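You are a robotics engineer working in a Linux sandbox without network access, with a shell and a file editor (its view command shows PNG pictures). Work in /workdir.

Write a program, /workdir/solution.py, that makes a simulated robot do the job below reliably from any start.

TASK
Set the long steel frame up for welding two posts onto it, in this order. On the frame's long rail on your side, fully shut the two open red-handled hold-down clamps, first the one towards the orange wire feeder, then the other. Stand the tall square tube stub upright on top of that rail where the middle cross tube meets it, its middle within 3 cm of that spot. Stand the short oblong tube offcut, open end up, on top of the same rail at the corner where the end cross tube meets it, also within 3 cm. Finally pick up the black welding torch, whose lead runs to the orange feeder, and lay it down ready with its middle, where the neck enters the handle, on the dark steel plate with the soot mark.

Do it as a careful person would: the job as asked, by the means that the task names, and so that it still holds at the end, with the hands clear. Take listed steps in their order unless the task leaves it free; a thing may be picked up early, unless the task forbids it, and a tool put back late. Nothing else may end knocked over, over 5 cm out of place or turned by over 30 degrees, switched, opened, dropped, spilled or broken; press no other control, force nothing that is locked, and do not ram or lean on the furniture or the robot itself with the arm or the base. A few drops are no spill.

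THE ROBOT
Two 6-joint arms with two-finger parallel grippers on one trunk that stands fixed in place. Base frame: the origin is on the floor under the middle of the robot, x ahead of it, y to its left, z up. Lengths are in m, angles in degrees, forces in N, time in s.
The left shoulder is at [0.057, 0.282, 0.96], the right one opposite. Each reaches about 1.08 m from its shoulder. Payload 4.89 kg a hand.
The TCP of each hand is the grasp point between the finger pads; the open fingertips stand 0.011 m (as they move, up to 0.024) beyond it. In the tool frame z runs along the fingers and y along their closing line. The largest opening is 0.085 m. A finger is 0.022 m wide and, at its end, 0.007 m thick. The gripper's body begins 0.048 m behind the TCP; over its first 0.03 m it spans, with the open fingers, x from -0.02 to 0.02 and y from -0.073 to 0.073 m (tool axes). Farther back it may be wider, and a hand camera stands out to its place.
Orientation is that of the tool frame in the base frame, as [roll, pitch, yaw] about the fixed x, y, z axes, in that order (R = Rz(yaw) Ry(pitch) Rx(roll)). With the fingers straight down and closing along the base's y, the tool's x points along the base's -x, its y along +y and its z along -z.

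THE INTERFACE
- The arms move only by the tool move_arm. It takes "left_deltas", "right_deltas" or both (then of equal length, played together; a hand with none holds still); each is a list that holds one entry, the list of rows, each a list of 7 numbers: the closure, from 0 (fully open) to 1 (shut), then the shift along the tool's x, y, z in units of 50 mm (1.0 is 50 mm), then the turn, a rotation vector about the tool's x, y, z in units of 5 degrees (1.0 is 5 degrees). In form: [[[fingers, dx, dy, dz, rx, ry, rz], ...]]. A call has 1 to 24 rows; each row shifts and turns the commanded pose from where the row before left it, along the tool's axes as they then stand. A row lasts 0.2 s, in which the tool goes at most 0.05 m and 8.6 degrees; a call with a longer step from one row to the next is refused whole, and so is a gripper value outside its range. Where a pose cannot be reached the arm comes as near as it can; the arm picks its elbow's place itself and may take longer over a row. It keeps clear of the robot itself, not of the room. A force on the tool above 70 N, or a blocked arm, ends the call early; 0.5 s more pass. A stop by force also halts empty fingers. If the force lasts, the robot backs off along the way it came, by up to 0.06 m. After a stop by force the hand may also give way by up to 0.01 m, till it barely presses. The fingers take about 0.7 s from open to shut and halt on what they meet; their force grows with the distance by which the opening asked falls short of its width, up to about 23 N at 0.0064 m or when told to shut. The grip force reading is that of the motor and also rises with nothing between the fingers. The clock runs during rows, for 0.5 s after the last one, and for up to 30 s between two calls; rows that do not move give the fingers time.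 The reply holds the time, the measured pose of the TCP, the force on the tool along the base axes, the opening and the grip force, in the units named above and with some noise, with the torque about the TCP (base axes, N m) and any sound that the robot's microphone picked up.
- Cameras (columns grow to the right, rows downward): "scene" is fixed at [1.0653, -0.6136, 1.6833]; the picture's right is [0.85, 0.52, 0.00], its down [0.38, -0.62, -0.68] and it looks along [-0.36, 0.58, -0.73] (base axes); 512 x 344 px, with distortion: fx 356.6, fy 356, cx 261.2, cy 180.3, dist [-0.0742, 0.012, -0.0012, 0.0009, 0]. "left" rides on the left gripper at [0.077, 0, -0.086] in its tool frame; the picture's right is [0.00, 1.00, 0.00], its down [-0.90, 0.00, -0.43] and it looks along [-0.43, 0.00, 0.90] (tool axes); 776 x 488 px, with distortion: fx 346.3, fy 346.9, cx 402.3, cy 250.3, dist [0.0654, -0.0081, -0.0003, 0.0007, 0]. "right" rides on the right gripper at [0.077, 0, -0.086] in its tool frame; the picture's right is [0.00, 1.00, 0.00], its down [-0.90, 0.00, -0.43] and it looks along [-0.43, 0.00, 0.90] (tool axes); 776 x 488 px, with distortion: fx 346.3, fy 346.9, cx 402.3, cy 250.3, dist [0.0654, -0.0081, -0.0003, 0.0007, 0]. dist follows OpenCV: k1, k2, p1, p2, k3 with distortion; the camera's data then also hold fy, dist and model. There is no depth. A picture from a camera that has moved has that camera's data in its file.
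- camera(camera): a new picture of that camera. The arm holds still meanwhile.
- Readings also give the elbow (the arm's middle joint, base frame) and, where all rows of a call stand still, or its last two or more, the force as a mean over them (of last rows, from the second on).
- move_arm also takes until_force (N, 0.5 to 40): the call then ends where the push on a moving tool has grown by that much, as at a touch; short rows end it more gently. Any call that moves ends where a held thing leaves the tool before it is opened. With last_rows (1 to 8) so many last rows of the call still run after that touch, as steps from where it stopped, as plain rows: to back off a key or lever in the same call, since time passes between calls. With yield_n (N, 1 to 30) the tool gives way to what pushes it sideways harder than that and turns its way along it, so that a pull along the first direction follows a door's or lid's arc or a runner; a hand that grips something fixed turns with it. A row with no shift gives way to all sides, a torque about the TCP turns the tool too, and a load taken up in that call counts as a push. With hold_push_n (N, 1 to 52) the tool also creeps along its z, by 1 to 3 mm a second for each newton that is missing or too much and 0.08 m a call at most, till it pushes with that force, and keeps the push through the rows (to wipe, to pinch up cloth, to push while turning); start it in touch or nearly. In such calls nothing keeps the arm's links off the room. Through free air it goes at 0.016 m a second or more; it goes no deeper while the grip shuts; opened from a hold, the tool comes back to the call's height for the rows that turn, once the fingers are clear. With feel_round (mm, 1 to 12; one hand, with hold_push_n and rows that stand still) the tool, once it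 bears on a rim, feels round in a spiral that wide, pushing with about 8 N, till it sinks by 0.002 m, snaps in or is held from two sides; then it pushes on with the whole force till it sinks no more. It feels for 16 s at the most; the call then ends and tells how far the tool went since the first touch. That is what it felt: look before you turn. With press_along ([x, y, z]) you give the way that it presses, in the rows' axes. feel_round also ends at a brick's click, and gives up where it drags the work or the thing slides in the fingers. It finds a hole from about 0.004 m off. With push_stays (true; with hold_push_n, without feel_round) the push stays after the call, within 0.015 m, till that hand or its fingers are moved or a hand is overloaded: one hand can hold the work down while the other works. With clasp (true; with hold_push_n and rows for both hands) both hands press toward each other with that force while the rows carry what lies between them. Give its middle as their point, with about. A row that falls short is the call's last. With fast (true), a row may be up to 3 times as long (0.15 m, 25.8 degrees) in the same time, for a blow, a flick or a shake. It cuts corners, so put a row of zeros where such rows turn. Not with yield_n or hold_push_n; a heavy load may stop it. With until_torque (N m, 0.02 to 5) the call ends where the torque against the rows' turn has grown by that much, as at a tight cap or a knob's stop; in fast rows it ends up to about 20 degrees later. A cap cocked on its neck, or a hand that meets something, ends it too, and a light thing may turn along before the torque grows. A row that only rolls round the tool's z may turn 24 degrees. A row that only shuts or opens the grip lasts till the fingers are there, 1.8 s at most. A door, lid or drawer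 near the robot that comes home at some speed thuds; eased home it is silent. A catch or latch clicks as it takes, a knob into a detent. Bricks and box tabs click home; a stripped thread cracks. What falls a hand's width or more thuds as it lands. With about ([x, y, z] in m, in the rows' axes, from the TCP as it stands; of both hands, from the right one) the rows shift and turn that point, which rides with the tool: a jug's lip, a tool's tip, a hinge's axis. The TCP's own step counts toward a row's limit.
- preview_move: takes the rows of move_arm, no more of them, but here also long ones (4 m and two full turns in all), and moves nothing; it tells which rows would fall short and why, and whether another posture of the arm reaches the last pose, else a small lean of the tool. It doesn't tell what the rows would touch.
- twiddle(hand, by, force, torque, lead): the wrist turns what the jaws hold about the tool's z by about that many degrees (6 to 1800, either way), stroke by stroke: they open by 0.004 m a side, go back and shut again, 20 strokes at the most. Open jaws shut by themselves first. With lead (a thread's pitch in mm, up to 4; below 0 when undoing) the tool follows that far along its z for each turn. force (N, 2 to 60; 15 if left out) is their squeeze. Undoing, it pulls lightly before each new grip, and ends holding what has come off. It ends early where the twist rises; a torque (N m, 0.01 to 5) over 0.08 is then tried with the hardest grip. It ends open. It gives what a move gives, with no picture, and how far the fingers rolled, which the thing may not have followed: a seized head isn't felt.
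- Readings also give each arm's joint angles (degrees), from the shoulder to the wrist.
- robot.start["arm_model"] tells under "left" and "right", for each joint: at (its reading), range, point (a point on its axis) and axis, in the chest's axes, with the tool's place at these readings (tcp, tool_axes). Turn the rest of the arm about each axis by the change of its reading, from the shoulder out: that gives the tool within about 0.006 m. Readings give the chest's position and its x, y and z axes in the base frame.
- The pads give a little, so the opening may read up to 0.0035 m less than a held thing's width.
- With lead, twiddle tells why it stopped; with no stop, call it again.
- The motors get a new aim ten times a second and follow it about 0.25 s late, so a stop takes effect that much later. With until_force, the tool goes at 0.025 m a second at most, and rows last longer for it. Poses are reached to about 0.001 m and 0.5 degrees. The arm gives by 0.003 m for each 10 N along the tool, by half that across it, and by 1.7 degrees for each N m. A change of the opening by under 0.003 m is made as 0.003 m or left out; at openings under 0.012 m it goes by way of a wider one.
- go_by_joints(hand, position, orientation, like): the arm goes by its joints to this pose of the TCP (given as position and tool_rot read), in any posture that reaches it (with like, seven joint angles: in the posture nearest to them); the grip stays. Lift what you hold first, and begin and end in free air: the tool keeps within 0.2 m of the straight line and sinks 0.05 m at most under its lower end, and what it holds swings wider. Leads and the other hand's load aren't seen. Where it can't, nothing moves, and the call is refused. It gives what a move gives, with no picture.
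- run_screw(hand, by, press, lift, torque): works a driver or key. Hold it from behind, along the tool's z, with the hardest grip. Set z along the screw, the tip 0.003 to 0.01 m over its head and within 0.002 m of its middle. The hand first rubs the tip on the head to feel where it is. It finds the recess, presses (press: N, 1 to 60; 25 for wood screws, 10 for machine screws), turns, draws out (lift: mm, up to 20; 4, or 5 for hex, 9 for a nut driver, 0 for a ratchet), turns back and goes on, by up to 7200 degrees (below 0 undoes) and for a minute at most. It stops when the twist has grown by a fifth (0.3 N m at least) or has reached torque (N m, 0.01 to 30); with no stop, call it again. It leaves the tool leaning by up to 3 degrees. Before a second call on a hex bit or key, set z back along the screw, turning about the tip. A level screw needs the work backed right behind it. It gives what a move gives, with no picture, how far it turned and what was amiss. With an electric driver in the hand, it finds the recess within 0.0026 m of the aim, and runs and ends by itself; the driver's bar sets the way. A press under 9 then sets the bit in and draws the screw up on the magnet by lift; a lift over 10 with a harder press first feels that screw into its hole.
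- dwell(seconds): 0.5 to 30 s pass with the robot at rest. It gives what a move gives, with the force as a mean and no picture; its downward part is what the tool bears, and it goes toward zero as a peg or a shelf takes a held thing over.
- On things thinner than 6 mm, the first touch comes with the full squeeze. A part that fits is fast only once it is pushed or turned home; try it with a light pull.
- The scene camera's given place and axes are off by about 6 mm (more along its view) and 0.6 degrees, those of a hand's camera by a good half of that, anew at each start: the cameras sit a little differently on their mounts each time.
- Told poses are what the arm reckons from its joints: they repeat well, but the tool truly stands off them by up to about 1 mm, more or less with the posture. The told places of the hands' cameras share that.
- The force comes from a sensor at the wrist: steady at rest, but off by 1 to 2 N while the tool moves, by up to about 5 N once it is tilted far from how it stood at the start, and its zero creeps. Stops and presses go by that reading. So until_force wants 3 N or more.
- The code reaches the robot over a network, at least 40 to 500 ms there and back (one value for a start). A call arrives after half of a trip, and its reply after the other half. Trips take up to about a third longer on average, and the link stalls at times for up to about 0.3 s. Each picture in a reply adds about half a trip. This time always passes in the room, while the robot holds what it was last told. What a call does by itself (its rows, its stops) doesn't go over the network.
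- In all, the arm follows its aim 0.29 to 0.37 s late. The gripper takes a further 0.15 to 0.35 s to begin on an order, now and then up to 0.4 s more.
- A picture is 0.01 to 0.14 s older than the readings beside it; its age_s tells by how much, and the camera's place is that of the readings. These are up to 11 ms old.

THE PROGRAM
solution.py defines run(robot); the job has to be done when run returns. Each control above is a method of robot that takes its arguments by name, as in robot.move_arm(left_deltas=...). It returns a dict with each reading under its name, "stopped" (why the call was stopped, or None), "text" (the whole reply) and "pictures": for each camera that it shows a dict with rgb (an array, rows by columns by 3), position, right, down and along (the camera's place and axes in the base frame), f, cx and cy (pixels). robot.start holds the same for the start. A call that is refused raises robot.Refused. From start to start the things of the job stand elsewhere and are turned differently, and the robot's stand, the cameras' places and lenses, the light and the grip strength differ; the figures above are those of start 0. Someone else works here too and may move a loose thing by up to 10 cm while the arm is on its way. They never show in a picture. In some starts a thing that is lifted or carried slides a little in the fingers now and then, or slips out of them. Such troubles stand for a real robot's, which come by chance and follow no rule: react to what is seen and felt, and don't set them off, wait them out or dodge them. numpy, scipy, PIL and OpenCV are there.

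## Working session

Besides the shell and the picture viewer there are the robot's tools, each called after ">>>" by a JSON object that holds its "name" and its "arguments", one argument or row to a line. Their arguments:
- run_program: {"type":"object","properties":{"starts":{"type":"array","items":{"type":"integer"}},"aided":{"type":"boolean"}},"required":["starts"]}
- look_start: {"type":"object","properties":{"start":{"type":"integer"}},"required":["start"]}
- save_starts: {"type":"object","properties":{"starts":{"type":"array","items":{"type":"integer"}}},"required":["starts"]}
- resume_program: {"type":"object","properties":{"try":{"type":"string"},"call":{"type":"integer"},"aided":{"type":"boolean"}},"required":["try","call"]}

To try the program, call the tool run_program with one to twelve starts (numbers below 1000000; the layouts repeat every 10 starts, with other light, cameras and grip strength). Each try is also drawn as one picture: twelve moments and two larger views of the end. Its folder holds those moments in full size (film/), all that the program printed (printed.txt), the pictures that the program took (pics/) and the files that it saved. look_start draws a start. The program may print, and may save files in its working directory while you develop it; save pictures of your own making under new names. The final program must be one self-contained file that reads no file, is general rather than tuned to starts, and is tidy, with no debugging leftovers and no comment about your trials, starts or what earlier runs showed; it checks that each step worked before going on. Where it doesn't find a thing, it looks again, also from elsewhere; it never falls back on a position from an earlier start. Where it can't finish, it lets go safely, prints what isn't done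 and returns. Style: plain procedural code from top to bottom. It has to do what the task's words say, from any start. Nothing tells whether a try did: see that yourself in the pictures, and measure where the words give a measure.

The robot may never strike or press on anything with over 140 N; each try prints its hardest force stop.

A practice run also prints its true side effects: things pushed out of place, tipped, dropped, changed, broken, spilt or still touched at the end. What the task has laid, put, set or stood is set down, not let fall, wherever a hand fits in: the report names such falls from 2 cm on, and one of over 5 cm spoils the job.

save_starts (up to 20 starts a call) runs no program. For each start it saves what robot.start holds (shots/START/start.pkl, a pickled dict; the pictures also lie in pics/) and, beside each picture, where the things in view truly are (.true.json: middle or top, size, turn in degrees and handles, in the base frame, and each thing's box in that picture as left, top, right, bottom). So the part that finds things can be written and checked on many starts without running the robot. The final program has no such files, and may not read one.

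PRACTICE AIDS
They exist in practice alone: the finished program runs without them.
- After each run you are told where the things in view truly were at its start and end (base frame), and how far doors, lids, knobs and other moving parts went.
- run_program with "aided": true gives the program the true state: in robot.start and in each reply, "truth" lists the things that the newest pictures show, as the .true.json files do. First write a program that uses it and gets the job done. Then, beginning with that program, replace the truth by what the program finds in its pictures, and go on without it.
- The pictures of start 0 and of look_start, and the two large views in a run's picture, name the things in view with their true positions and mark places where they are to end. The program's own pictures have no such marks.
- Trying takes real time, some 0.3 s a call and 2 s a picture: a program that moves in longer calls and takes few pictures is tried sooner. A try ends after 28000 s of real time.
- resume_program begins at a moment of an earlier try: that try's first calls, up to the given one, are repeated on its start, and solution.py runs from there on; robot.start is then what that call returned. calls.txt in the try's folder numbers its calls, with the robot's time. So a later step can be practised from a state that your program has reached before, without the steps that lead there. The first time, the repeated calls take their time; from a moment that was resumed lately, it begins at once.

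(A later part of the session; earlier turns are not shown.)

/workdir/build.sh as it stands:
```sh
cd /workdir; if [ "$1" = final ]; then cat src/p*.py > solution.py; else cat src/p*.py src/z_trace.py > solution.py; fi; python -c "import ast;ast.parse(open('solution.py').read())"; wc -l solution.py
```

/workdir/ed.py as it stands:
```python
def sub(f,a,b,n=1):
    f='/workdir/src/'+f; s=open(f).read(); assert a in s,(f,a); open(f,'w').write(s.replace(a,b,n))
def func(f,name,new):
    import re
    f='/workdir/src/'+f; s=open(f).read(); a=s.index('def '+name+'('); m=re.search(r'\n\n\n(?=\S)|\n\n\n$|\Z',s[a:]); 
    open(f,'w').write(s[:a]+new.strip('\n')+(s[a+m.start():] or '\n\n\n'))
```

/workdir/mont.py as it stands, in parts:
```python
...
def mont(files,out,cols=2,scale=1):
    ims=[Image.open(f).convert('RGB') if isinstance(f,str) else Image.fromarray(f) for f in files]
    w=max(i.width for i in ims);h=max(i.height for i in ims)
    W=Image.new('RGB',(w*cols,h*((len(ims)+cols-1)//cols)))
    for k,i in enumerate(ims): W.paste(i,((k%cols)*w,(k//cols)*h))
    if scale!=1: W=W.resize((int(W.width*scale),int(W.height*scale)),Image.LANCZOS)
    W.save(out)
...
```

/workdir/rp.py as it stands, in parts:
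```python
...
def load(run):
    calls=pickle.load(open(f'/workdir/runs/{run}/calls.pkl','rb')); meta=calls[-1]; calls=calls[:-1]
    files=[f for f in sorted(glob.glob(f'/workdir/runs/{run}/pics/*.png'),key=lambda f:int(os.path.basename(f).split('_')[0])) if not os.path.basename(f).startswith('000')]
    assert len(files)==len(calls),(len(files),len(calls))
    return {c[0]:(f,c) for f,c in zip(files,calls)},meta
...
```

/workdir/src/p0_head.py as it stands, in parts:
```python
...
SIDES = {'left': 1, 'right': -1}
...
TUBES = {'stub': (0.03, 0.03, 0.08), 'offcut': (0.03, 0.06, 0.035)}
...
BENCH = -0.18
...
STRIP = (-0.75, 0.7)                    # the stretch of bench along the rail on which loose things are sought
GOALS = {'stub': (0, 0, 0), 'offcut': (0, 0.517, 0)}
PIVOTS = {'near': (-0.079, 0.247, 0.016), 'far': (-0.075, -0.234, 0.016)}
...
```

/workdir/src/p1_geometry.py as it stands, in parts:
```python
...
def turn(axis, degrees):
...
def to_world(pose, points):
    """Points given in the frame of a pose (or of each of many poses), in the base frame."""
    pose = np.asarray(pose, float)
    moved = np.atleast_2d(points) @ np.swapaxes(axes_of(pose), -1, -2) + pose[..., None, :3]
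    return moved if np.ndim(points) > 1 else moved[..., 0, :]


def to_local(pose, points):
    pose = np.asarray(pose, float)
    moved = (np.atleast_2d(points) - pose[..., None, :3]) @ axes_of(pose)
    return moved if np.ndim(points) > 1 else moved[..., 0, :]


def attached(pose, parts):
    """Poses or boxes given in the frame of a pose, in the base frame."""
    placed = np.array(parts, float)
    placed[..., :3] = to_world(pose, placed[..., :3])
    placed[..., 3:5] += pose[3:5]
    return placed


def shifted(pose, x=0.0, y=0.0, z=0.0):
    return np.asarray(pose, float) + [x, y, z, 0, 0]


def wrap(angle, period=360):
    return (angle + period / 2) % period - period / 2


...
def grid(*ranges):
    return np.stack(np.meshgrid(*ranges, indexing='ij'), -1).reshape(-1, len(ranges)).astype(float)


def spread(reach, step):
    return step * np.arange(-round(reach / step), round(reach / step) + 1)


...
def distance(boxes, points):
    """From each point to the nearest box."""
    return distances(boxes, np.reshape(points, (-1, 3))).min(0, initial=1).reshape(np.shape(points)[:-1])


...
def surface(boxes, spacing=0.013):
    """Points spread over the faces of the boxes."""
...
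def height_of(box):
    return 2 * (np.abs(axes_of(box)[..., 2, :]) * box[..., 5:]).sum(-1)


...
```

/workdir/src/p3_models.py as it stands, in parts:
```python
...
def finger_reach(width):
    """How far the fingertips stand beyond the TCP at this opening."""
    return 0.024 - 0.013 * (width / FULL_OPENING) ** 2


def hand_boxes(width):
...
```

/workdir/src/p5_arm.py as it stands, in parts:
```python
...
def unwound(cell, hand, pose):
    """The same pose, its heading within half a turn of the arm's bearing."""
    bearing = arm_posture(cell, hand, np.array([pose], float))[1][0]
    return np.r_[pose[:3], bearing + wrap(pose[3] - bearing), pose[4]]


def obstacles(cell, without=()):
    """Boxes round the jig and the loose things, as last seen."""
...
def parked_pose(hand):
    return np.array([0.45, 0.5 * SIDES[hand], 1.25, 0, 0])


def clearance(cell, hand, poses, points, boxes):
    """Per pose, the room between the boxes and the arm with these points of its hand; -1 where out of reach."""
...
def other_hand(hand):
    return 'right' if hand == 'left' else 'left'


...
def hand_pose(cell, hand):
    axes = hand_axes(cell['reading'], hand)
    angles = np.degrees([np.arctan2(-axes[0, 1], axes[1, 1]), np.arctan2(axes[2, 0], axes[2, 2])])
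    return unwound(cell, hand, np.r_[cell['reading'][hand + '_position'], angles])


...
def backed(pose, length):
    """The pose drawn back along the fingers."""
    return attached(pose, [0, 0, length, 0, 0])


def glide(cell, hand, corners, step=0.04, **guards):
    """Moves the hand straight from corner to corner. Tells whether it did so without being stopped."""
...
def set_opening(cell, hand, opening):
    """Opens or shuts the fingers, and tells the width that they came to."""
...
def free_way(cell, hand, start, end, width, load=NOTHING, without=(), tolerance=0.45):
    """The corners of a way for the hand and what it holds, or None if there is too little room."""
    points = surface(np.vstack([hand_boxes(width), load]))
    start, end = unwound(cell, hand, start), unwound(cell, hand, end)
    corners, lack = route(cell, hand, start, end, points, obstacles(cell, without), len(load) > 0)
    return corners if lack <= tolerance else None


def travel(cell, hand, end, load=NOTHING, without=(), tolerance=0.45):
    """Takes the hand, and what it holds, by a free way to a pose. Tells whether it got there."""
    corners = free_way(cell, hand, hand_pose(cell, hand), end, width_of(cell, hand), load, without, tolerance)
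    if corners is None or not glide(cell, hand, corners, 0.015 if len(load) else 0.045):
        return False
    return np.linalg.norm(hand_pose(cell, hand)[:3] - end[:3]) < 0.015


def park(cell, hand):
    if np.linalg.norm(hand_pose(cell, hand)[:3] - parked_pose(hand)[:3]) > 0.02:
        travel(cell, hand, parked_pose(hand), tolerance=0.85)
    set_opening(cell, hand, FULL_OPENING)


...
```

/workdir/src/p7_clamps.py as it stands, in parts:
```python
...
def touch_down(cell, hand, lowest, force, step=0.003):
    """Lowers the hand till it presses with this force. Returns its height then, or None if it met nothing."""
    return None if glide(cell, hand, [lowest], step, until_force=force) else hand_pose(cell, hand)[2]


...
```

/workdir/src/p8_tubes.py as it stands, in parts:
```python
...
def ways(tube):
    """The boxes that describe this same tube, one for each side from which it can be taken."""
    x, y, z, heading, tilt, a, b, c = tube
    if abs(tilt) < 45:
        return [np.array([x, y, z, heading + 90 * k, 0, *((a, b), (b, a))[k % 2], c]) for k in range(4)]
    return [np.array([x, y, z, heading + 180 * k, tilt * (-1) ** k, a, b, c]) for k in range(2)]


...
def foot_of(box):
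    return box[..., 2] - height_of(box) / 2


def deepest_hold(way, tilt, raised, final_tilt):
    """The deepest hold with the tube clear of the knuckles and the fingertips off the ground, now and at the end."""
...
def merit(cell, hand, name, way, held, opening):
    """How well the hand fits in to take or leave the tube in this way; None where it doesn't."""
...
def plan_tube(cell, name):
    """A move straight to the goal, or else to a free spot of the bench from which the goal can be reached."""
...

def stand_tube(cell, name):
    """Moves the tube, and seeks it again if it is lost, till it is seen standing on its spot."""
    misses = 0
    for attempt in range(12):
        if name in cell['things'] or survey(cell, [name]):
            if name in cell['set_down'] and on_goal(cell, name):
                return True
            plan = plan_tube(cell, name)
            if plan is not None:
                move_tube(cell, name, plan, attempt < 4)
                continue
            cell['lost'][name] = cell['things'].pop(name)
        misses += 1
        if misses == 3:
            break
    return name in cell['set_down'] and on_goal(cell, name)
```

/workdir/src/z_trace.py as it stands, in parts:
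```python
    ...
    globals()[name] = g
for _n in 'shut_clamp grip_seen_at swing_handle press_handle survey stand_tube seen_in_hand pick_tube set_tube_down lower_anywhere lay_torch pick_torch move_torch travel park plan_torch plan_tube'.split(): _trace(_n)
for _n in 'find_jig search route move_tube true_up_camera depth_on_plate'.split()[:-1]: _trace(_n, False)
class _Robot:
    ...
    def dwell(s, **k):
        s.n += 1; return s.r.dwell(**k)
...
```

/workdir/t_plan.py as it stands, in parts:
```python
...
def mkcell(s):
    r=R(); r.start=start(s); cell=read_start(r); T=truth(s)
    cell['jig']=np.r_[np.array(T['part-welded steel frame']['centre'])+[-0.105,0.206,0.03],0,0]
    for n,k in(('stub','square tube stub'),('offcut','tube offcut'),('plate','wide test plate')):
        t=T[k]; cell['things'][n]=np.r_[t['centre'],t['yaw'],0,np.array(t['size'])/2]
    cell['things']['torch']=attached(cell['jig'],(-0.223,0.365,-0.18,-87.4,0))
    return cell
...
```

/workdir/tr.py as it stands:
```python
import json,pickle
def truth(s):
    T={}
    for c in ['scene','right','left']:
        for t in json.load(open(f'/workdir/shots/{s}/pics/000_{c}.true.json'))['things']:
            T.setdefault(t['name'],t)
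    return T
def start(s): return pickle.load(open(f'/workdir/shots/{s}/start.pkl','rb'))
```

```bash
cd /workdir; cat dev.py; cat mont.py; cat t_plan4.py | head -60; cat sm.py; cat lg.sh; python - <<'E'
from dev import *
d='/workdir/runs/017_start210/pics/'
mont([d+f for f in ('133_right.png','141_right.png','143_right.png','149_left.png')],'/workdir/v/a.png',2,1)
E
```

```text
import numpy as np, cv2, glob
np.set_printoptions(precision=4,suppress=True,linewidth=170)
G={'np':np,'cv2':cv2,'NOTHING':np.zeros((0,8)),'FAINT_EDGE':0.02}
for f in sorted(glob.glob('/workdir/src/p*.py')): exec(compile(open(f).read(),f,'exec'),G)
globals().update(G)
from ds import data
from mont import mont
FL=np.diag([-1.,1,-1])
def rawview(p):
    return dict(eye=np.array(p['position'],float),axes=np.array([p['right'],p['down'],p['along']],float),focal=np.array([p['f'],p['fy']]),centre=np.array([p['cx'],p['cy']]),dist=np.array(p['dist'],float),rgb=p['rgb'],edges={},hand=np.zeros((0,8)))
def draw(view,pts,im=None,col=(0,255,0),k=1):
    if im is None: im=cv2.resize(view['rgb'],None,fx=k,fy=k,interpolation=cv2.INTER_CUBIC)
    for u in project(view,pts): cv2.circle(im,(int(round((u[0]+.5)*k-.5)),int(round((u[1]+.5)*k-.5))),0 if k<2 else 1,col,-1)
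    return im
import pickle
OFFS=pickle.load(open('/workdir/v/offs.pkl','rb'))
def pose5(P,R):
    F=R@FL; y=F[:,1]; h=np.degrees(np.arctan2(-y[0],y[1])); t=np.degrees(np.arctan2(F[2,0],F[2,2])); return np.r_[P,h,t]
def dview(s,d,corr=True):
    v=rawview(d['pic']); P,R=d['pose']
    if corr: v['eye']=v['eye']+R@FL@OFFS[(s-20)*2+(d['cam']=='right')]
    v['pose']=pose5(P,R)
    if 'hand_boxes' in G: v['hand']=attached(v['pose'],hand_boxes(d['width'])[:G['FINGER_PARTS']])
    return v
def plan(view,x0,x1,y0,y1,z,res=0.0005,lines_=True):
    X=grid(np.arange(x0,x1,res),np.arange(y0,y1,res),[z]).reshape(len(np.arange(x0,x1,res)),-1,3)
    im=cv2.remap(view['rgb'],project(view,X).astype(np.float32),None,cv2.INTER_CUBIC)
    if lines_:
        for x in np.arange(np.ceil(x0*50-1e-6)/50,x1,0.02):
            r=int(round((x-x0)/res)); im[r,::4]=(0,255,255); cv2.putText(im,'%.2f'%x,(0,r-1),0,0.35,(255,255,0),1)
        for y in np.arange(np.ceil(y0*50-1e-6)/50,y1,0.02):
            r=min(int(round((y-y0)/res)),im.shape[1]-1); im[::4,r]=(0,255,255); cv2.putText(im,'%.2f'%y,(r+1,10),0,0.33,(255,255,0),1)
    return im
import sys
from PIL import Image
def mont(files,out,cols=2,scale=1):
    ims=[Image.open(f).convert('RGB') if isinstance(f,str) else Image.fromarray(f) for f in files]
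    w=max(i.width for i in ims);h=max(i.height for i in ims)
    W=Image.new('RGB',(w*cols,h*((len(ims)+cols-1)//cols)))
    for k,i in enumerate(ims): W.paste(i,((k%cols)*w,(k//cols)*h))
    if scale!=1: W=W.resize((int(W.width*scale),int(W.height*scale)),Image.LANCZOS)
    W.save(out)
if __name__=='__main__': mont(sys.argv[3:],sys.argv[1],int(sys.argv[2]))
from t_plan import *
rng=np.random.default_rng(0); cell=mkcell(0); jig=cell['jig']; jig[0]=.945
for x in (-.25,-.17,-.15,-.13,-.11):
  row=[]
  for y in (-.3,-.2,-.1,0,.06,.12,.18):
    cell['things']={'torch':attached(jig,(-0.223,0.365,-0.18,-87.4,0))}
    for name in TUBES: cell['things'][name]=attached(jig,(*np.add(GOALS[name],(0,0,TUBES[name][2]/2)),0,0,*np.array(TUBES[name])/2))
    cell['things']['plate']=attached(jig,(x,y,BENCH+.002,rng.uniform(0,180),0,*np.array(PLATE)/2))
    pl=plan_torch(cell)
    if pl is None: row.append('NONE'); continue
    hand,grip,target=pl; row.append('%s%d %d/%d'%(hand[0],target[3]+88,*grip[3:]))
  print(x,row,flush=True)
import sys,glob,re
for d in sorted(glob.glob('/workdir/runs/%s_*'%sys.argv[1])):
    L=open(d+'/log.txt').read().split('\n'); n=lambda k:sum(l.strip().startswith(k) for l in L)
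    ev=[]
    for l in L:
        s=l.strip()
        if 'heard' in s or ('STOP' in s and not re.search(r'uf(4|6|7) STOP the commanded|uf40',s)): ev.append(re.sub(r' \[.*?\] z',' z',s)[:40]+'..'+s[-45:])
        elif re.match(r'(travel|pick_|set_tube|survey|press_|plan_|shut_|move_torch|lower_)',s) and re.search(r'-> (False|None)',s): ev.append(s.split()[0]+':'+re.search(r'-> (\w+)',s).group(1))
    print(d.split('/')[-1],'tube',n('move_tube'),'torch',n('move_torch'),'survey',n('survey'),'swing',n('swing'),open(d+'/printed.txt').read().strip()[-60:],*['\n     '+e for e in ev[:12]])
# usage: lg.sh dir [from to]  compact log
grep -v "^ *route\|^ *park\|travel.*True\|PIC [a-z]* *$" runs/$1/log.txt | grep -v " mv . .*\]  *z[0-9.]* F\[[^]]*\] w[0-9.]* *\(uf10\)\? *$" | sed 's/changed by as much as was asked; the commanded pose is now the measured one//; s/the commanded pose is now the measured one//; s/the commanded pose now lies on the row.s line, as far along as the tool got//; s/ 0.015 0.015 0.040//g; s/ 0.000/ 0/g; s/ -0.000/ 0/g; s/0\.\([0-9]\)/.\1/g' | cut -c1-${W:-200} | sed -n "${2:-1},${3:-400}p"
```

View /workdir/v/a.png

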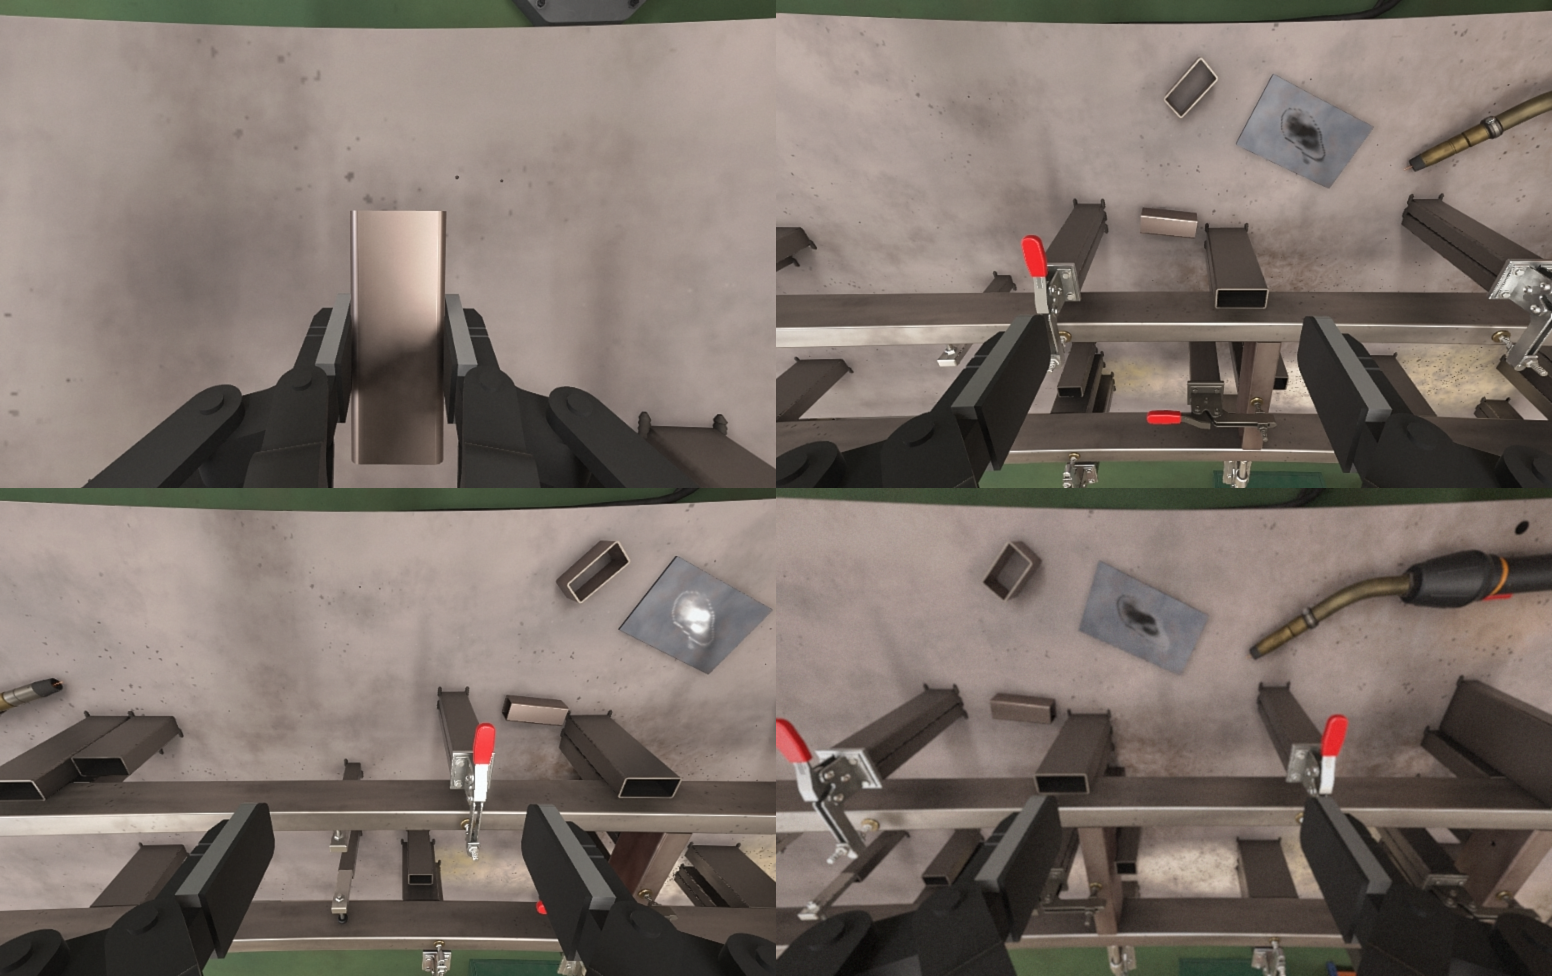

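```bash
cd /workdir; nproc; free -g | head -2; cat t_plan.py | head -30; cat > t_map.py <<'E'
from t_plan import *
import sys, time, multiprocessing as mp
def scene(jx,name,x,y,h,size=None,tilt=90):
    cell=mkcell(0); jig=cell['jig']; jig[0]=jx
    size=np.array(size or TUBES[name])/2
    cell['things']={'torch':attached(jig,(-0.223,0.365,-0.18,-87.4,0))}
    if name=='offcut': cell['things']['stub']=attached(jig,(0,0,.04,0,0,.015,.015,.04))
    t=attached(jig,(x,y,0,h,tilt,*size)); t[2]=jig[2]+BENCH+height_of(t)/2
    cell['things'][name]=t
    return cell
if __name__=='__main__':
    c=scene(.895,'stub',-.061,-.118,81); t=time.time(); print(plan_tube(c,'stub'),time.time()-t)
E
python t_map.py
```

```text
2
               total        used        free      shared  buff/cache   available
Mem:               3           0           3           0           0           3
from dev import *
from tr import truth,start
from kin import Arm
import time
class R: pass
def mkcell(s):
    r=R(); r.start=start(s); cell=read_start(r); T=truth(s)
    cell['jig']=np.r_[np.array(T['part-welded steel frame']['centre'])+[-0.105,0.206,0.03],0,0]
    for n,k in(('stub','square tube stub'),('offcut','tube offcut'),('plate','wide test plate')):
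        t=T[k]; cell['things'][n]=np.r_[t['centre'],t['yaw'],0,np.array(t['size'])/2]
    cell['things']['torch']=attached(cell['jig'],(-0.223,0.365,-0.18,-87.4,0))
    return cell
if __name__=='__main__':
    cell=mkcell(0); print(cell['mounts'],cell['bases'])
    rng=np.random.default_rng(0); bad=0;n=0
    for h in SIDES:
        A=Arm(start(0),h)
        for _ in range(0):
            q=A.at+rng.uniform(-1,1,6)*[40,40,50,50,50,170]; p,Rm,P,_a=A.fk(q)
            F=Rm@FL
            pose=pose5(p,Rm); q2,ok=A.ik(p,axes_of(pose)@FL,q)
            if not ok or not -46<pose[4]<78: continue
            P=A.fk(q2)[2]; sp,b,J=arm_posture(cell,h,pose[None]); n+=1
            e=max(np.linalg.norm(J[0,3]-P[3]),np.linalg.norm(J[0,-1]-P[2]))
            if e>0.01 or (sp[0]<0 and abs(q2[5])<160 and q2[2]>20): print(h,q2,sp,e)
    print(n)
    for s in range(10):
        cell=mkcell(s); o=[]
        for name in TUBES:
            t=time.time(); pl=plan_tube(cell,name)
None 39.2281756401062
```

```bash
cd /workdir; cat > t_map2.py <<'E'
from t_map import *
def pickable(cell,name,skews):
    tube=cell['things'][name]
    for skew in skews:
        for way in ways(tube):
            w=way.copy(); w[3]+=skew
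            if abs(wrap(w[3]))>135: continue
            for tilt in (28,12,44,-4,-20,-36):
                held=deepest_hold(w,tilt,0,w[4])
                if held is None: continue
                for hand in (['right','left'] if tube[1]<0 else ['left','right']):
                    op=min(2*w[6]+.02,.085) if skew==0 else .085
                    if merit(cell,hand,name,w,held,op) is not None: return True
    return False
def job(a):
    jx,x,y,h=a; c=scene(jx,'stub',x,y,h)
    t=c['things']['stub']
    if distance(obstacles(c,['stub'])[1:],surface(t[None])).min()<0: return ' '
    if pickable(c,'stub',[0]): return '.'
    if pickable(c,'stub',[25,-25,48,-48]): return 's'
    return 'X'
if __name__=='__main__':
    with mp.Pool(2) as P:
        for jx in (.945,):
            for x in (-.18,-.15,-.12,-.09,-.06,-.03,0):
                ys=np.arange(-.33,.13,.05); hs=range(0,180,30)
                r=P.map(job,[(jx,x,y,h) for y in ys for h in hs])
                print('%5.2f'%x,' | '.join(''.join(r[6*i:6*i+6]) for i in range(len(ys))),flush=True)
            print('     ',' | '.join('%6.2f'%y for y in ys))
E
time python t_map2.py
```

```text
-0.18 ...... | ...... | ...... | ...... | ...... | ...... | ...... | ...... | ...... | ......
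-0.15 ...... | ...... | ...... | ...... | ...... | ...... | ...... | ...... | ...... | ......
-0.12 ...... | ....s. |   .s.  | ..s... | ...... | ...... | ...... | ...... | ...... | ......
-0.09 ....s. | .   ss |        | .ss  . | ..ss.. | ...s.. | ...s.. | ...s.. | ...... | ....s.
-0.06 ...sXs | s    X |        | sX   . | .ssXs. | .  sss |    X   | .sss   | ..sss. | ...sss
-0.03 ..ssXs | XXX    |        | XX  XX | .sXXXX | s      |        |        | .sX    | ..sXss
 0.00    X   |    X   |    X   |    X   |    X   |        |        |        |        |    X  
       -0.33 |  -0.28 |  -0.23 |  -0.18 |  -0.13 |  -0.08 |  -0.03 |   0.02 |   0.07 |   0.12
real	0m24.536s
user	0m44.448s
sys	0m1.249s
```

```bash
cd /workdir; cat > t_map3.py <<'E'
from t_map2 import *
PTS=surface(hand_boxes(0))
def draggable(cell,name):
    tube=cell['things'][name]; boxes=obstacles(cell,[name]); body=surface(tube[None])
    top=tube[:3]+[0,0,height_of(tube)/2]
    for d in (0,20,-20,40,-40,60,-60):
        way=-turn(2,d)[:,0]; L=min(.12,(to_local(cell['jig'],tube[:3])[0]+.17)/-way[0])
        if min(distance(boxes[1:],body+way*s).min() for s in np.linspace(0.01,L,6))<-0.002: continue
        for h in (0,25,-25,50,-50):
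            for tilt in (28,12,44,56):
                pose=np.r_[top,h,tilt]; pose=attached(pose,(0.011,0,0.024,0,0))
                line=[backed(pose,l) for l in (0,.04,.09)]+[shifted(pose,*(way*s)) for s in np.linspace(0,L,4)[1:]]
                for hand in (['right','left'] if tube[1]<0 else ['left','right']):
                    if clearance(cell,hand,line,PTS,boxes).min()>0.003: return True
    return False
def rakeable(cell,name):
    tube=cell['things'][name]; boxes=obstacles(cell,[name]); body=surface(tube[None])
    for d in (0,20,-20,40,-40,60,-60):
        way=-turn(2,d)[:,0]; L=min(.12,(to_local(cell['jig'],tube[:3])[0]+.17)/-way[0])
        if min(distance(boxes[1:],body+way*s).min() for s in np.linspace(0.01,L,6))<-0.002: continue
        for h in (0,25,-25,50,-50):
            for tilt in (28,12,36,44):
              for back in (.03,.045,.06):
                pose=np.r_[tube[:3]-way*back,h,tilt]; pose=attached(pose,(0.011,0,0.024,0,0))
                line=[backed(pose,l) for l in (0,.02,.04,.09)]
                if distance(tube[None],to_world(np.array(line),PTS)).min()<.003: continue
                line+=[shifted(pose,*(way*s)) for s in np.linspace(0,L,4)[1:]]
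                for hand in (['right','left'] if tube[1]<0 else ['left','right']):
                    if clearance(cell,hand,line,PTS,boxes).min()>0.003: return True
    return False
def job(a):
    jx,x,y,h=a; c=scene(jx,'stub',x,y,h)
    t=c['things']['stub']
    if distance(obstacles(c,['stub'])[1:],surface(t[None])).min()<0: return ' '
    if pickable(c,'stub',[0]): return '.'
    return 'XdrB'[draggable(c,'stub')+2*rakeable(c,'stub')]
if __name__=='__main__':
    with mp.Pool(2) as P:
        for jx in (.945,):
            for x in (-.12,-.09,-.06,-.03,0):
                ys=np.arange(-.33,.13,.05); hs=range(0,180,30)
                r=P.map(job,[(jx,x,y,h) for y in ys for h in hs])
                print('%5.2f'%x,' | '.join(''.join(r[6*i:6*i+6]) for i in range(len(ys))),flush=True)
            print('     ',' | '.join('%6.2f'%y for y in ys))
E
time python t_map3.py
```

```text
-0.12 ...... | ....B. |   .B.  | ..B... | ...... | ...... | ...... | ...... | ...... | ......
-0.09 ....B. | .   BB |        | .dB  . | ..BB.. | ...B.. | ...B.. | ...B.. | ...... | ....B.
-0.06 ...BBB | d    d |        | dd   . | .BBBB. | .  Bdd |    d   | .BBB   | ..BBB. | ...BBB
-0.03 ..dddd | ddd    |        | dd  dd | .ddddd | d      |        |        | .dd    | ..ddBB
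 0.00    d   |    X   |    X   |    X   |    d   |        |        |        |        |    d  
       -0.33 |  -0.28 |  -0.23 |  -0.18 |  -0.13 |  -0.08 |  -0.03 |   0.02 |   0.07 |   0.12
real	1m52.912s
user	3m7.514s
sys	0m0.928s
```

```bash
cd /workdir; ls src; cp -r src src_v016; grep -n "def stand_tube" src/*; python - <<'E'
from ed import *
import glob,os
f=[os.path.basename(p) for p in glob.glob('/workdir/src/p*.py') if 'def stand_tube' in open(p).read()][0]
sub('p0_head.py',"GOALS = {","OPEN_BENCH = -0.18                      # the line along the bench that leaves most room round a tube\nGOALS = {")
sub(f,"def stand_tube(cell, name):",'''def plan_drag(cell, name):
    """For a tube that is too hemmed in to grip: the hand, and its poses on the tube's top before and after a drag."""
    tube, boxes = cell['things'][name], obstacles(cell, [name])
    body, points, shares = surface(tube[None]), surface(hand_boxes(0)), np.linspace(0, 1, 7)[1:, None]
    place, pulls = to_local(cell['jig'], tube[:3]), []
    if foot_of(tube) > cell['jig'][2] + BENCH + 0.01:
        return None
    for bearing, length in grid(spread(90, 15), (0.04, 0.07, 0.1, 0.13)):
        pull = -length * turn(2, cell['jig'][3] + bearing)[:, 0]
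        rooms = distance(boxes[1:], body + (shares * pull)[:, None]).min(1)
        astray = abs(place[0] - length * np.cos(np.radians(bearing)) - OPEN_BENCH)
        if rooms.min() > min(distance(boxes[1:], body).min(), 0.003) - 0.002 and astray < place[0] - OPEN_BENCH:
            pulls.append((min(rooms[-1], 0.06) + min(rooms.min(), 0.01) - 0.3 * astray, pull))
    for _, pull in sorted(pulls, key=lambda option: -option[0])[:12]:
        options = []
        for heading, tilt in grid(spread(50, 25), (12, 28, 44, 56)):
            start = np.r_[tube[:2], foot_of(tube) + height_of(tube), heading, tilt]
            start = attached(start, (0.011, 0, finger_reach(0), 0, 0))
            line = [backed(start, back) for back in (0, 0.04, 0.09)] + [shifted(start, *way) for way in shares * pull]
            for hand in SIDES:
                room = clearance(cell, hand, line, points, boxes).min()
                if room > 0.004:
                    options.append((min(room, 0.012) - 0.0001 * tilt - 0.00002 * abs(heading), hand, start))
        for _, hand, start in sorted(options, key=lambda option: -option[0])[:3]:
            if free_way(cell, hand, parked_pose(hand), backed(start, 0.09), 0):
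                return hand, start, pull
    return None


def drag_tube(cell, name, hand, start, pull):
    """Presses lightly on the tube with the shut fingertips and draws it along the bench."""
    park(cell, other_hand(hand))
    set_opening(cell, hand, 0)
    if travel(cell, hand, backed(start, 0.09)):
        start = unwound(cell, hand, start)
        near = glide(cell, hand, [backed(start, 0.008)], 0.006, until_force=10)
        if near and touch_down(cell, hand, shifted(backed(start, 0.008), z=-0.025), 4) is not None:
            pressed = shifted(hand_pose(cell, hand), z=-0.002)
            glide(cell, hand, [pressed, shifted(pressed, *pull)], 0.005, until_force=25)
            cell['things'][name][:2] += hand_pose(cell, hand)[:2] - pressed[:2]
        glide(cell, hand, [backed(hand_pose(cell, hand), 0.09)], 0.02)


def stand_tube(cell, name):''')
sub(f,'''                continue
            cell['lost'][name] = cell['things'].pop(name)
        misses += 1
        if misses == 3:
''','''                continue
            plan = plan_drag(cell, name)
            if plan is not None:
                drag_tube(cell, name, *plan)
            cell['lost'][name] = cell['things'].pop(name)
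        misses += 1
        if misses == 5:
''')
sub('z_trace.py',"plan_torch plan_tube'","plan_torch plan_tube plan_drag drag_tube'")
E
sh build.sh; cat > t_d.py <<'E'
from t_map import *
for a in [(.895,'stub',-.061,-.118,81),(.995,'stub',-.061,-.118,81),(.945,'stub',-.03,-.28,30),(.945,'stub',0,-.13,90),(.945,'stub',-.065,-.03,90),(.995,'stub',-.03,.12,90)]:
    c=scene(*a); t=time.time(); print(a,plan_drag(c,'stub'),time.time()-t)
E
python t_d.py
```

```text
p0_head.py
p1_geometry.py
p2_pictures.py
p3_models.py
p4_find.py
p5_arm.py
p6_survey.py
p7_clamps.py
p8_tubes.py
p9_torch.py
z_trace.py
src/p8_tubes.py:225:def stand_tube(cell, name):
1384 solution.py
(0.895, 'stub', -0.061, -0.118, 81) ('left', array([ 0.8324, -0.168 ,  0.8164,  0.    , 28.    ]), array([-0.1126,  0.065 , -0.    ])) 1.4613990783691406
(0.995, 'stub', -0.061, -0.118, 81) ('right', array([ 0.9324, -0.168 ,  0.8164,  0.    , 28.    ]), array([-0.1126,  0.065 , -0.    ])) 0.7569797039031982
(0.945, 'stub', -0.03, -0.28, 30) ('right', array([ 0.9025, -0.3358,  0.8125, 25.    , 56.    ]), array([-0.1126, -0.065 , -0.    ])) 0.44870996475219727
(0.945, 'stub', 0, -0.13, 90) ('right', array([ 0.9313, -0.18  ,  0.8125,  0.    , 56.    ]), array([-0.1256,  0.0336, -0.    ])) 0.5983073711395264
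(0.945, 'stub', -0.065, -0.03, 90) ('left', array([ 0.8663, -0.08  ,  0.8125,  0.    , 56.    ]), array([-0.1126,  0.065 , -0.    ])) 0.6418507099151611
(0.995, 'stub', -0.03, 0.12, 90) ('left', array([ 0.9562,  0.07  ,  0.8149,  0.    , 44.    ]), array([-0.1256, -0.0336, -0.    ])) 0.7278590202331543
```

>>> {"name": "run_program", "arguments": {
  "starts": [210],
  "aided": true
}}

```text
start 210: the program ran to its end; ended at 497 s after 198 calls; force stops 2, the hardest at 70 N; side effects: none; picture: runs/018_start210/film.png
truly, at the start (base frame, m): plain rail near clamp middle [0.807, 0.197, 0.984], turned to 62.0 degrees (shut 0.0, open 62.0); plain rail far clamp middle [0.811, -0.284, 0.984], turned to 62.0 degrees (shut 0.0, open 62.0); square tube stub middle [0.653, -0.445, 0.8], turned 85.0 degrees; part-welded steel frame middle [0.999, -0.256, 0.91], turned 180.0 degrees; tube offcut middle [0.656, -0.139, 0.777], turned -135.0 degrees; black welding torch middle [0.707, 0.364, 0.773], turned 44.0 degrees; wide test plate middle [0.716, 0.01, 0.762], turned -115.0 degrees; plain rail far clamp bar middle [0.84, -0.284, 0.996], turned to 90.0 degrees (shut 0.0, open 90.0); new gas nozzle middle [0.45, 0.665, 0.8], turned 180.0 degrees; nozzle peg middle [0.45, 0.665, 0.78], turned 180.0 degrees
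truly, at the end (base frame, m): plain rail near clamp middle [0.787, 0.197, 0.962], turned to -0.0 degrees (shut 0.0, open 62.0); plain rail far clamp middle [0.791, -0.284, 0.962], turned to -0.0 degrees (shut 0.0, open 62.0); square tube stub middle [0.895, -0.049, 0.98], turned 90.0 degrees; part-welded steel frame middle [0.999, -0.256, 0.91], turned 180.0 degrees; tube offcut middle [0.898, 0.468, 0.957], turned -90.0 degrees; black welding torch middle [0.747, 0.032, 0.771], turned 48.0 degrees; wide test plate middle [0.716, 0.01, 0.762], turned -115.0 degrees
truly, parts that move: plain rail near clamp turns from 0 (shut) to 62 (open) degrees: 62 at the start, -0 to 62 on the way, -0 at the end; plain rail far clamp turns from 0 (shut) to 62 (open) degrees: 62 at the start, -0 to 62 on the way, -0 at the end; plain rail far clamp bar turns from 0 (shut) to 90 (open) degrees: 90 at the start, 0 to 90 on the way, 0 at the end; plain rail near clamp bar turns from 0 (shut) to 90 (open) degrees: 90 at the start, 0 to 90 on the way, 0 at the end; cross tube clamp bar turns from 0 (shut) to 90 (open) degrees: 0 at the start, 0 to 0 on the way, 0 at the end; cross tube clamp turns from 0 (shut) to 62 (open) degrees: -0 at the start, -0 to -0 on the way, -0 at the end; end tube clamp turns from 0 (shut) to 62 (open) degrees: -0 at the start, -0 to -0 on the way, -0 at the end; end tube clamp bar turns from 0 (shut) to 90 (open) degrees: 0 at the start, 0 to 0 on the way, 0 at the end
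All steps are done.
```

```bash
cd /workdir; python sm.py 018; sh lg.sh 018_start210 | grep -n -A60 "stand_tube" | head -90 | cut -c1-190
```

```text
018_start210 tube 3 torch 2 survey 5 swing 2 All steps are done. 
     pick_tube:None 
     move_torch:False 
     #154 mv l t391 z0.8408 F[-3.8, 2.1, 15.7..l; the commanded pose is now the measured one
26: stand_tube stub -> True 14s
27-  plan_tube stub -> (right [.653 -.444 .798 -4 0] [-.009 0 -.016 0 -36] .070) 2s
28-  move_tube -> None 12s
29-   pick_tube stub right [.653 -.444 .798 -4 0] [-.009 0 -.016 0 -36] .070 -> [.655 -.447 .798 -10 0] 4s
30-    #72 PIC right stub[.653, -.445, .8]/85.0/0 in hand [-.007 -.001 -.106 -4 36]
31-    search -> ([.654 -.445 .800 -5 0] .778 13.391)
32-    #74 PIC right stub[.653, -.445, .8]/85.0/0 in hand [-.009 .001 -.059 -5 36]
33-    search -> ([.654 -.445 .800 -4 0] .784 124.523)
34-    #76 PIC right stub[.653, -.445, .8]/85.0/0 in hand [-.009 0 -.015 -4 36]
35-    search -> ([.655 -.447 .800 -10 0] .565 118.930)
36-   seen_in_hand right [-.009 0 -.016 0 -36] -> [-.008 0 -.014 0 -36]
37-    #79 PIC right stub[.652, -.444, .86]/86.0/0 in hand [-.009 .001 -.014 -4 36]
38-    search{costs:} -> ([-.008 0 -.014 0 -36] .731 99.554)
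39-   set_tube_down stub right [-.008 0 -.014 0 -36] -> True 5s
40-    seen_in_hand right [-.008 0 -.014 0 -36] -> [-.008 0 -.014 0 -36]
41-     #83 PIC right stub[.895, -.049, 1.011]/9.0/0 in hand [-.008 .001 -.014 -.159 36]
42-     search{costs:} -> ([-.008 0 -.014 0 -36] .733 99.554)
43-    #84 mv r t193 [.894 -.050 .997] z.9968 F[1.9, -1.2, .1] w.0300 uf4 STOP  
44-    seen_in_hand right [-.008 0 -.014 0 -36] -> [-.009 0 -.014 0 -36] 2s
45-     #85 PIC right stub[.896, -.049, .98]/9.0/0 in hand [-.009 .001 -.015 -.259 36]
46-     search{costs:} -> ([-.009 .001 -.014 0 -36] .664 117.511) 2s
47-   #88 PIC right stub[.895, -.049, .98]/9.0/0 in hand [-.009 .001 -.094 -.259 36]
48-   search -> ([.897 -.050 .980 -.306 0] .757 129.320)
49: stand_tube offcut -> True 60s
50-  plan_tube offcut -> (left [.655 -.139 .779 314 0 .030 .015 .018] [.000 0 -.018 0 -36 .030 .015 .018] .070) 5s
51-  move_tube -> None 3s
52-   pick_tube offcut left [.655 -.139 .779 314 0 .030 .015 .018] [.000 0 -.018 0 -36 .030 .015 .018] .070 -> None 3s
53-    #93 PIC left offcut[.656, -.139, .777]/-135.0/0 in hand [-.002 .001 -.110 -46 36]
54-    search -> ([.655 -.141 .777 314 0] .901 9.795)
55-    #95 PIC left offcut[.698, -.209, .777]/-14.0/0 in hand [.063 -.017 -.111 -46 36]
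56-    search -> ([.648 -.147 .783 306 0] .294 163.410)
57-  survey (offcut) -> True 31s{torch:[.671 .312 .764 -88 0] plate:[.716 .008 .760 65 0 .075 .045 .002] stub:[.895 -.052 .978 -2 0] offcut:[.697 -.210 .780 40 0 .015 .030 .018]}
58-   search -> ([.895 -.052 .980 -2 0] .617 372.568) 3s
59-  plan_tube offcut -> (left [.697 -.210 .780 310 0 .030 .015 .018] [.000 0 -.018 0 -36 .030 .015 .018] .070) 5s
60-  move_tube -> None 16s
61-   pick_tube offcut left [.697 -.210 .780 310 0 .030 .015 .018] [.000 0 -.018 0 -36 .030 .015 .018] .070 -> [.699 -.212 .780 310 0 .030 .015 .018] 4s
62-    #114 PIC left offcut[.698, -.209, .777]/-14.0/0 in hand [-.004 .001 -.111 -50 36]
63-    search -> ([.698 -.212 .776 310 0] .887 91.190)
64-    #116 PIC left offcut[.698, -.209, .777]/-14.0/0 in hand [-.003 .001 -.064 -50 36]
65-    search -> ([.699 -.212 .776 310 0] .776 141.028)
66-    #118 PIC left offcut[.698, -.209, .777]/-14.0/0 in hand [-.004 .002 -.018 -50 36]
67-    search -> ([.699 -.212 .776 310 0] .758 119.030)
68-   seen_in_hand left [.000 0 -.018 0 -36 .030 .015 .018] -> [-.005 0 -.020 0 -36 .030 .015 .018]
69-    #121 PIC left offcut[.697, -.209, .837]/-14.0/0 in hand [-.005 .001 -.018 -50 36]
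70-    search{costs:} -> ([-.005 0 -.020 0 -36] .736 118.567)
71-   set_tube_down offcut left [-.005 0 -.020 0 -36 .030 .015 .018] -> True 9s
72-    seen_in_hand left [-.005 0 -.020 0 -36 .030 .015 .018] -> [-.004 0 -.020 0 -36 .030 .015 .018] 2s
73-     #126 PIC left offcut[.9, .467, .992]/-91.0/0 in hand [-.004 0 -.018 -.558 36]
74-     search{costs:} -> ([-.004 0 -.020 0 -36] .667 118.506) 2s
75-    #127 mv l t332 [.890 .467 .975] z.9746 F[1.1, -1.6, 2.5] w.0300 uf4 STOP  
76-    seen_in_hand left [-.004 0 -.020 0 -36 .030 .015 .018] -> [-.004 0 -.020 0 -36 .030 .015 .018] 2s
77-     #128 PIC left offcut[.898, .468, .958]/-9.0/0 in hand [-.004 .001 -.018 -.041 36]
78-     search{costs:} -> ([-.004 0 -.020 0 -36] .716 118.567) 2s
79-   #131 PIC left offcut[.898, .468, .957]/-9.0/0 in hand [-.005 .001 -.099 -.100 36]
80-   search -> ([.899 .467 .956 360 0] .770 15.571)
81- lay_torch  -> True 36s
82-  survey (torch plate) -> True 11s{torch:[.672 .311 .762 -88 0] plate:[.716 .008 .760 65 0 .075 .045 .002] stub:[.895 -.052 .978 -1.306 0] offcut:[.900 .465 .956 359 0 .030 .015 .018]}
83-   search -> ([.895 -.052 .980 -1.306 0] .618 36.752) 2s
84-   search -> ([.900 .465 .954 359 0] .697 153.014)
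85-  plan_torch  -> (left (-.060 0 .032 0 10) [.708 -.019 .762 -88 0])
86-  move_torch left (-.060 0 .032 0 10) [.708 -.019 .762 -88 0] -> False
87-   pick_torch left (-.060 0 .032 0 10) -> True
88-    #148 PIC left torch[.707, .364, .773]/44.0/103 in hand [-.015 .039 -.139 -88 10]
89-    search -> ([.668 .314 .762 -88 0] .744 127.172)
90-    #150 PIC left torch[.707, .364, .773]/44.0/103 in hand [-.003 .041 -.077 -88 10]
91-    search -> ([.668 .314 .762 -88 0] .726 116.690)
92-    #152 PIC left torch[.707, .364, .773]/44.0/103 in hand [.008 .041 -.023 -88 10]
93-    search -> ([.670 .311 .762 -87 0] .783 55.328)
94-   #154 mv l t391 [.667 .375 .841] z.8408 F[-3.8, 2.1, 15.7] w.0255  STOP ): the held thing left the tool;  
95-  survey (torch plate) -> True 10s{torch:[.672 .310 .761 -87 0] plate:[.716 .008 .760 65 0 .075 .045 .002] stub:[.895 -.052 .978 -2 0] offcut:[.900 .465 .956 359 0 .030 .015 .018]}
96-   search -> ([.895 -.052 .980 -2 0] .603 361.622) 2s
97-   search -> ([.900 .465 .954 359 0] .674 148.804)
98-  plan_torch  -> (left (-.060 0 .032 0 10) [.708 -.019 .762 -87 0])
99-  move_torch left (-.060 0 .032 0 10) [.708 -.019 .762 -87 0] -> True
100-   pick_torch left (-.060 0 .032 0 10) -> True
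101-    #173 PIC left torch[.707, .363, .772]/45.0/104 in hand [-.015 .038 -.140 -87 10]
102-    search -> ([.669 .312 .761 -88 0] .741 128.083)
103-    #175 PIC left torch[.707, .363, .772]/45.0/104 in hand [-.003 .040 -.077 -88 10]
104-    search -> ([.669 .313 .761 -88 0] .706 117.010)
105-    #177 PIC left torch[.707, .363, .772]/45.0/104 in hand [.007 .040 -.022 -88 10]
106-    search -> ([.672 .309 .761 -87 0] .768 56.161)
107-   #182 mv l t460 [.706 .041 .797] z.7972 F[-.8, -.2, -7.4] w.0585 uf7 STOP  
108-  survey (torch plate) -> True 10s{torch:[.715 -.018 .766 -85 0] plate:[.715 .008 .760 64 0 .075 .045 .002] stub:[.895 -.051 .978 -.806 0] offcut:[.900 .465 .956 359 0 .030 .015 .018]}
109-   search -> ([.895 -.051 .980 -.806 0] .618 366.200) 2s
--
111: stand_tube stub -> True
112: stand_tube offcut -> True
```

```bash
cd /workdir; sh build.sh; python - <<'E'
import pickle, numpy as np
c=pickle.load(open('runs/018_start210/calls.pkl','rb')); meta=c[-1]; last=c[-2]
A=lambda v: 'np.array(%r)'%np.asarray(v).tolist()
src='''
def _read_start(robot):
    return dict(robot=robot, reading=robot.dwell(seconds=0.5), jig=%s, things={}, lost={}, set_down=set(),
        bases={%s}, mounts={%s}, offsets={%s}, closure={'left': 0.0, 'right': 0.0})
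def do_job(cell):
    return [] if stand_tube(cell, 'stub') else ['stub']
'''%(A(last[4]),','.join('%r:%s'%(h,A(v)) for h,v in meta['bases'].items()),','.join('%r:(%s,%s)'%(h,A(v[0]),A(v[1])) for h,v in meta['mounts'].items()),','.join('%r:%s'%(h,A(v)) for h,v in last[3].items()))
open('solution.py','a').write(src)
E
```

```text
1384 solution.py
```

>>> {"name": "resume_program", "arguments": {
  "try": "017_start210",
  "call": 125,
  "aided": true
}}

```text
start 210: the program ran to its end; ended at 498 s after 75 calls; force stops 1, the hardest at 70 N; side effects: none; picture: runs/019_start210/film.png
truly, at the start (base frame, m): plain rail near clamp middle [0.807, 0.197, 0.984], turned to 62.0 degrees (shut 0.0, open 62.0); plain rail far clamp middle [0.811, -0.284, 0.984], turned to 62.0 degrees (shut 0.0, open 62.0); square tube stub middle [0.653, -0.445, 0.8], turned 85.0 degrees; part-welded steel frame middle [0.999, -0.256, 0.91], turned 180.0 degrees; tube offcut middle [0.656, -0.139, 0.777], turned -135.0 degrees; black welding torch middle [0.707, 0.364, 0.773], turned 44.0 degrees; wide test plate middle [0.716, 0.01, 0.762], turned -115.0 degrees; plain rail far clamp bar middle [0.84, -0.284, 0.996], turned to 90.0 degrees (shut 0.0, open 90.0); new gas nozzle middle [0.45, 0.665, 0.8], turned 180.0 degrees; nozzle peg middle [0.45, 0.665, 0.78], turned 180.0 degrees
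truly, at the end (base frame, m): plain rail near clamp middle [0.787, 0.197, 0.962], turned to -0.0 degrees (shut 0.0, open 62.0); plain rail far clamp middle [0.791, -0.284, 0.962], turned to -0.0 degrees (shut 0.0, open 62.0); square tube stub middle [0.895, -0.05, 0.98], turned 180.0 degrees; part-welded steel frame middle [0.999, -0.256, 0.91], turned 180.0 degrees; tube offcut middle [0.656, -0.139, 0.777], turned -135.0 degrees; black welding torch middle [0.707, 0.364, 0.773], turned 44.0 degrees; wide test plate middle [0.716, 0.01, 0.762], turned -115.0 degrees
truly, parts that move: plain rail near clamp turns from 0 (shut) to 62 (open) degrees: 62 at the start, -0 to 62 on the way, -0 at the end; plain rail far clamp turns from 0 (shut) to 62 (open) degrees: 62 at the start, -0 to 62 on the way, -0 at the end; plain rail far clamp bar turns from 0 (shut) to 90 (open) degrees: 90 at the start, 0 to 90 on the way, 0 at the end; plain rail near clamp bar turns from 0 (shut) to 90 (open) degrees: 90 at the start, 0 to 90 on the way, 0 at the end; cross tube clamp bar turns from 0 (shut) to 90 (open) degrees: 0 at the start, 0 to 0 on the way, 0 at the end; cross tube clamp turns from 0 (shut) to 62 (open) degrees: -0 at the start, -0 to -0 on the way, -0 at the end; end tube clamp turns from 0 (shut) to 62 (open) degrees: -0 at the start, -0 to -0 on the way, -0 at the end; end tube clamp bar turns from 0 (shut) to 90 (open) degrees: 0 at the start, 0 to 0 on the way, 0 at the end
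All steps are done.
```

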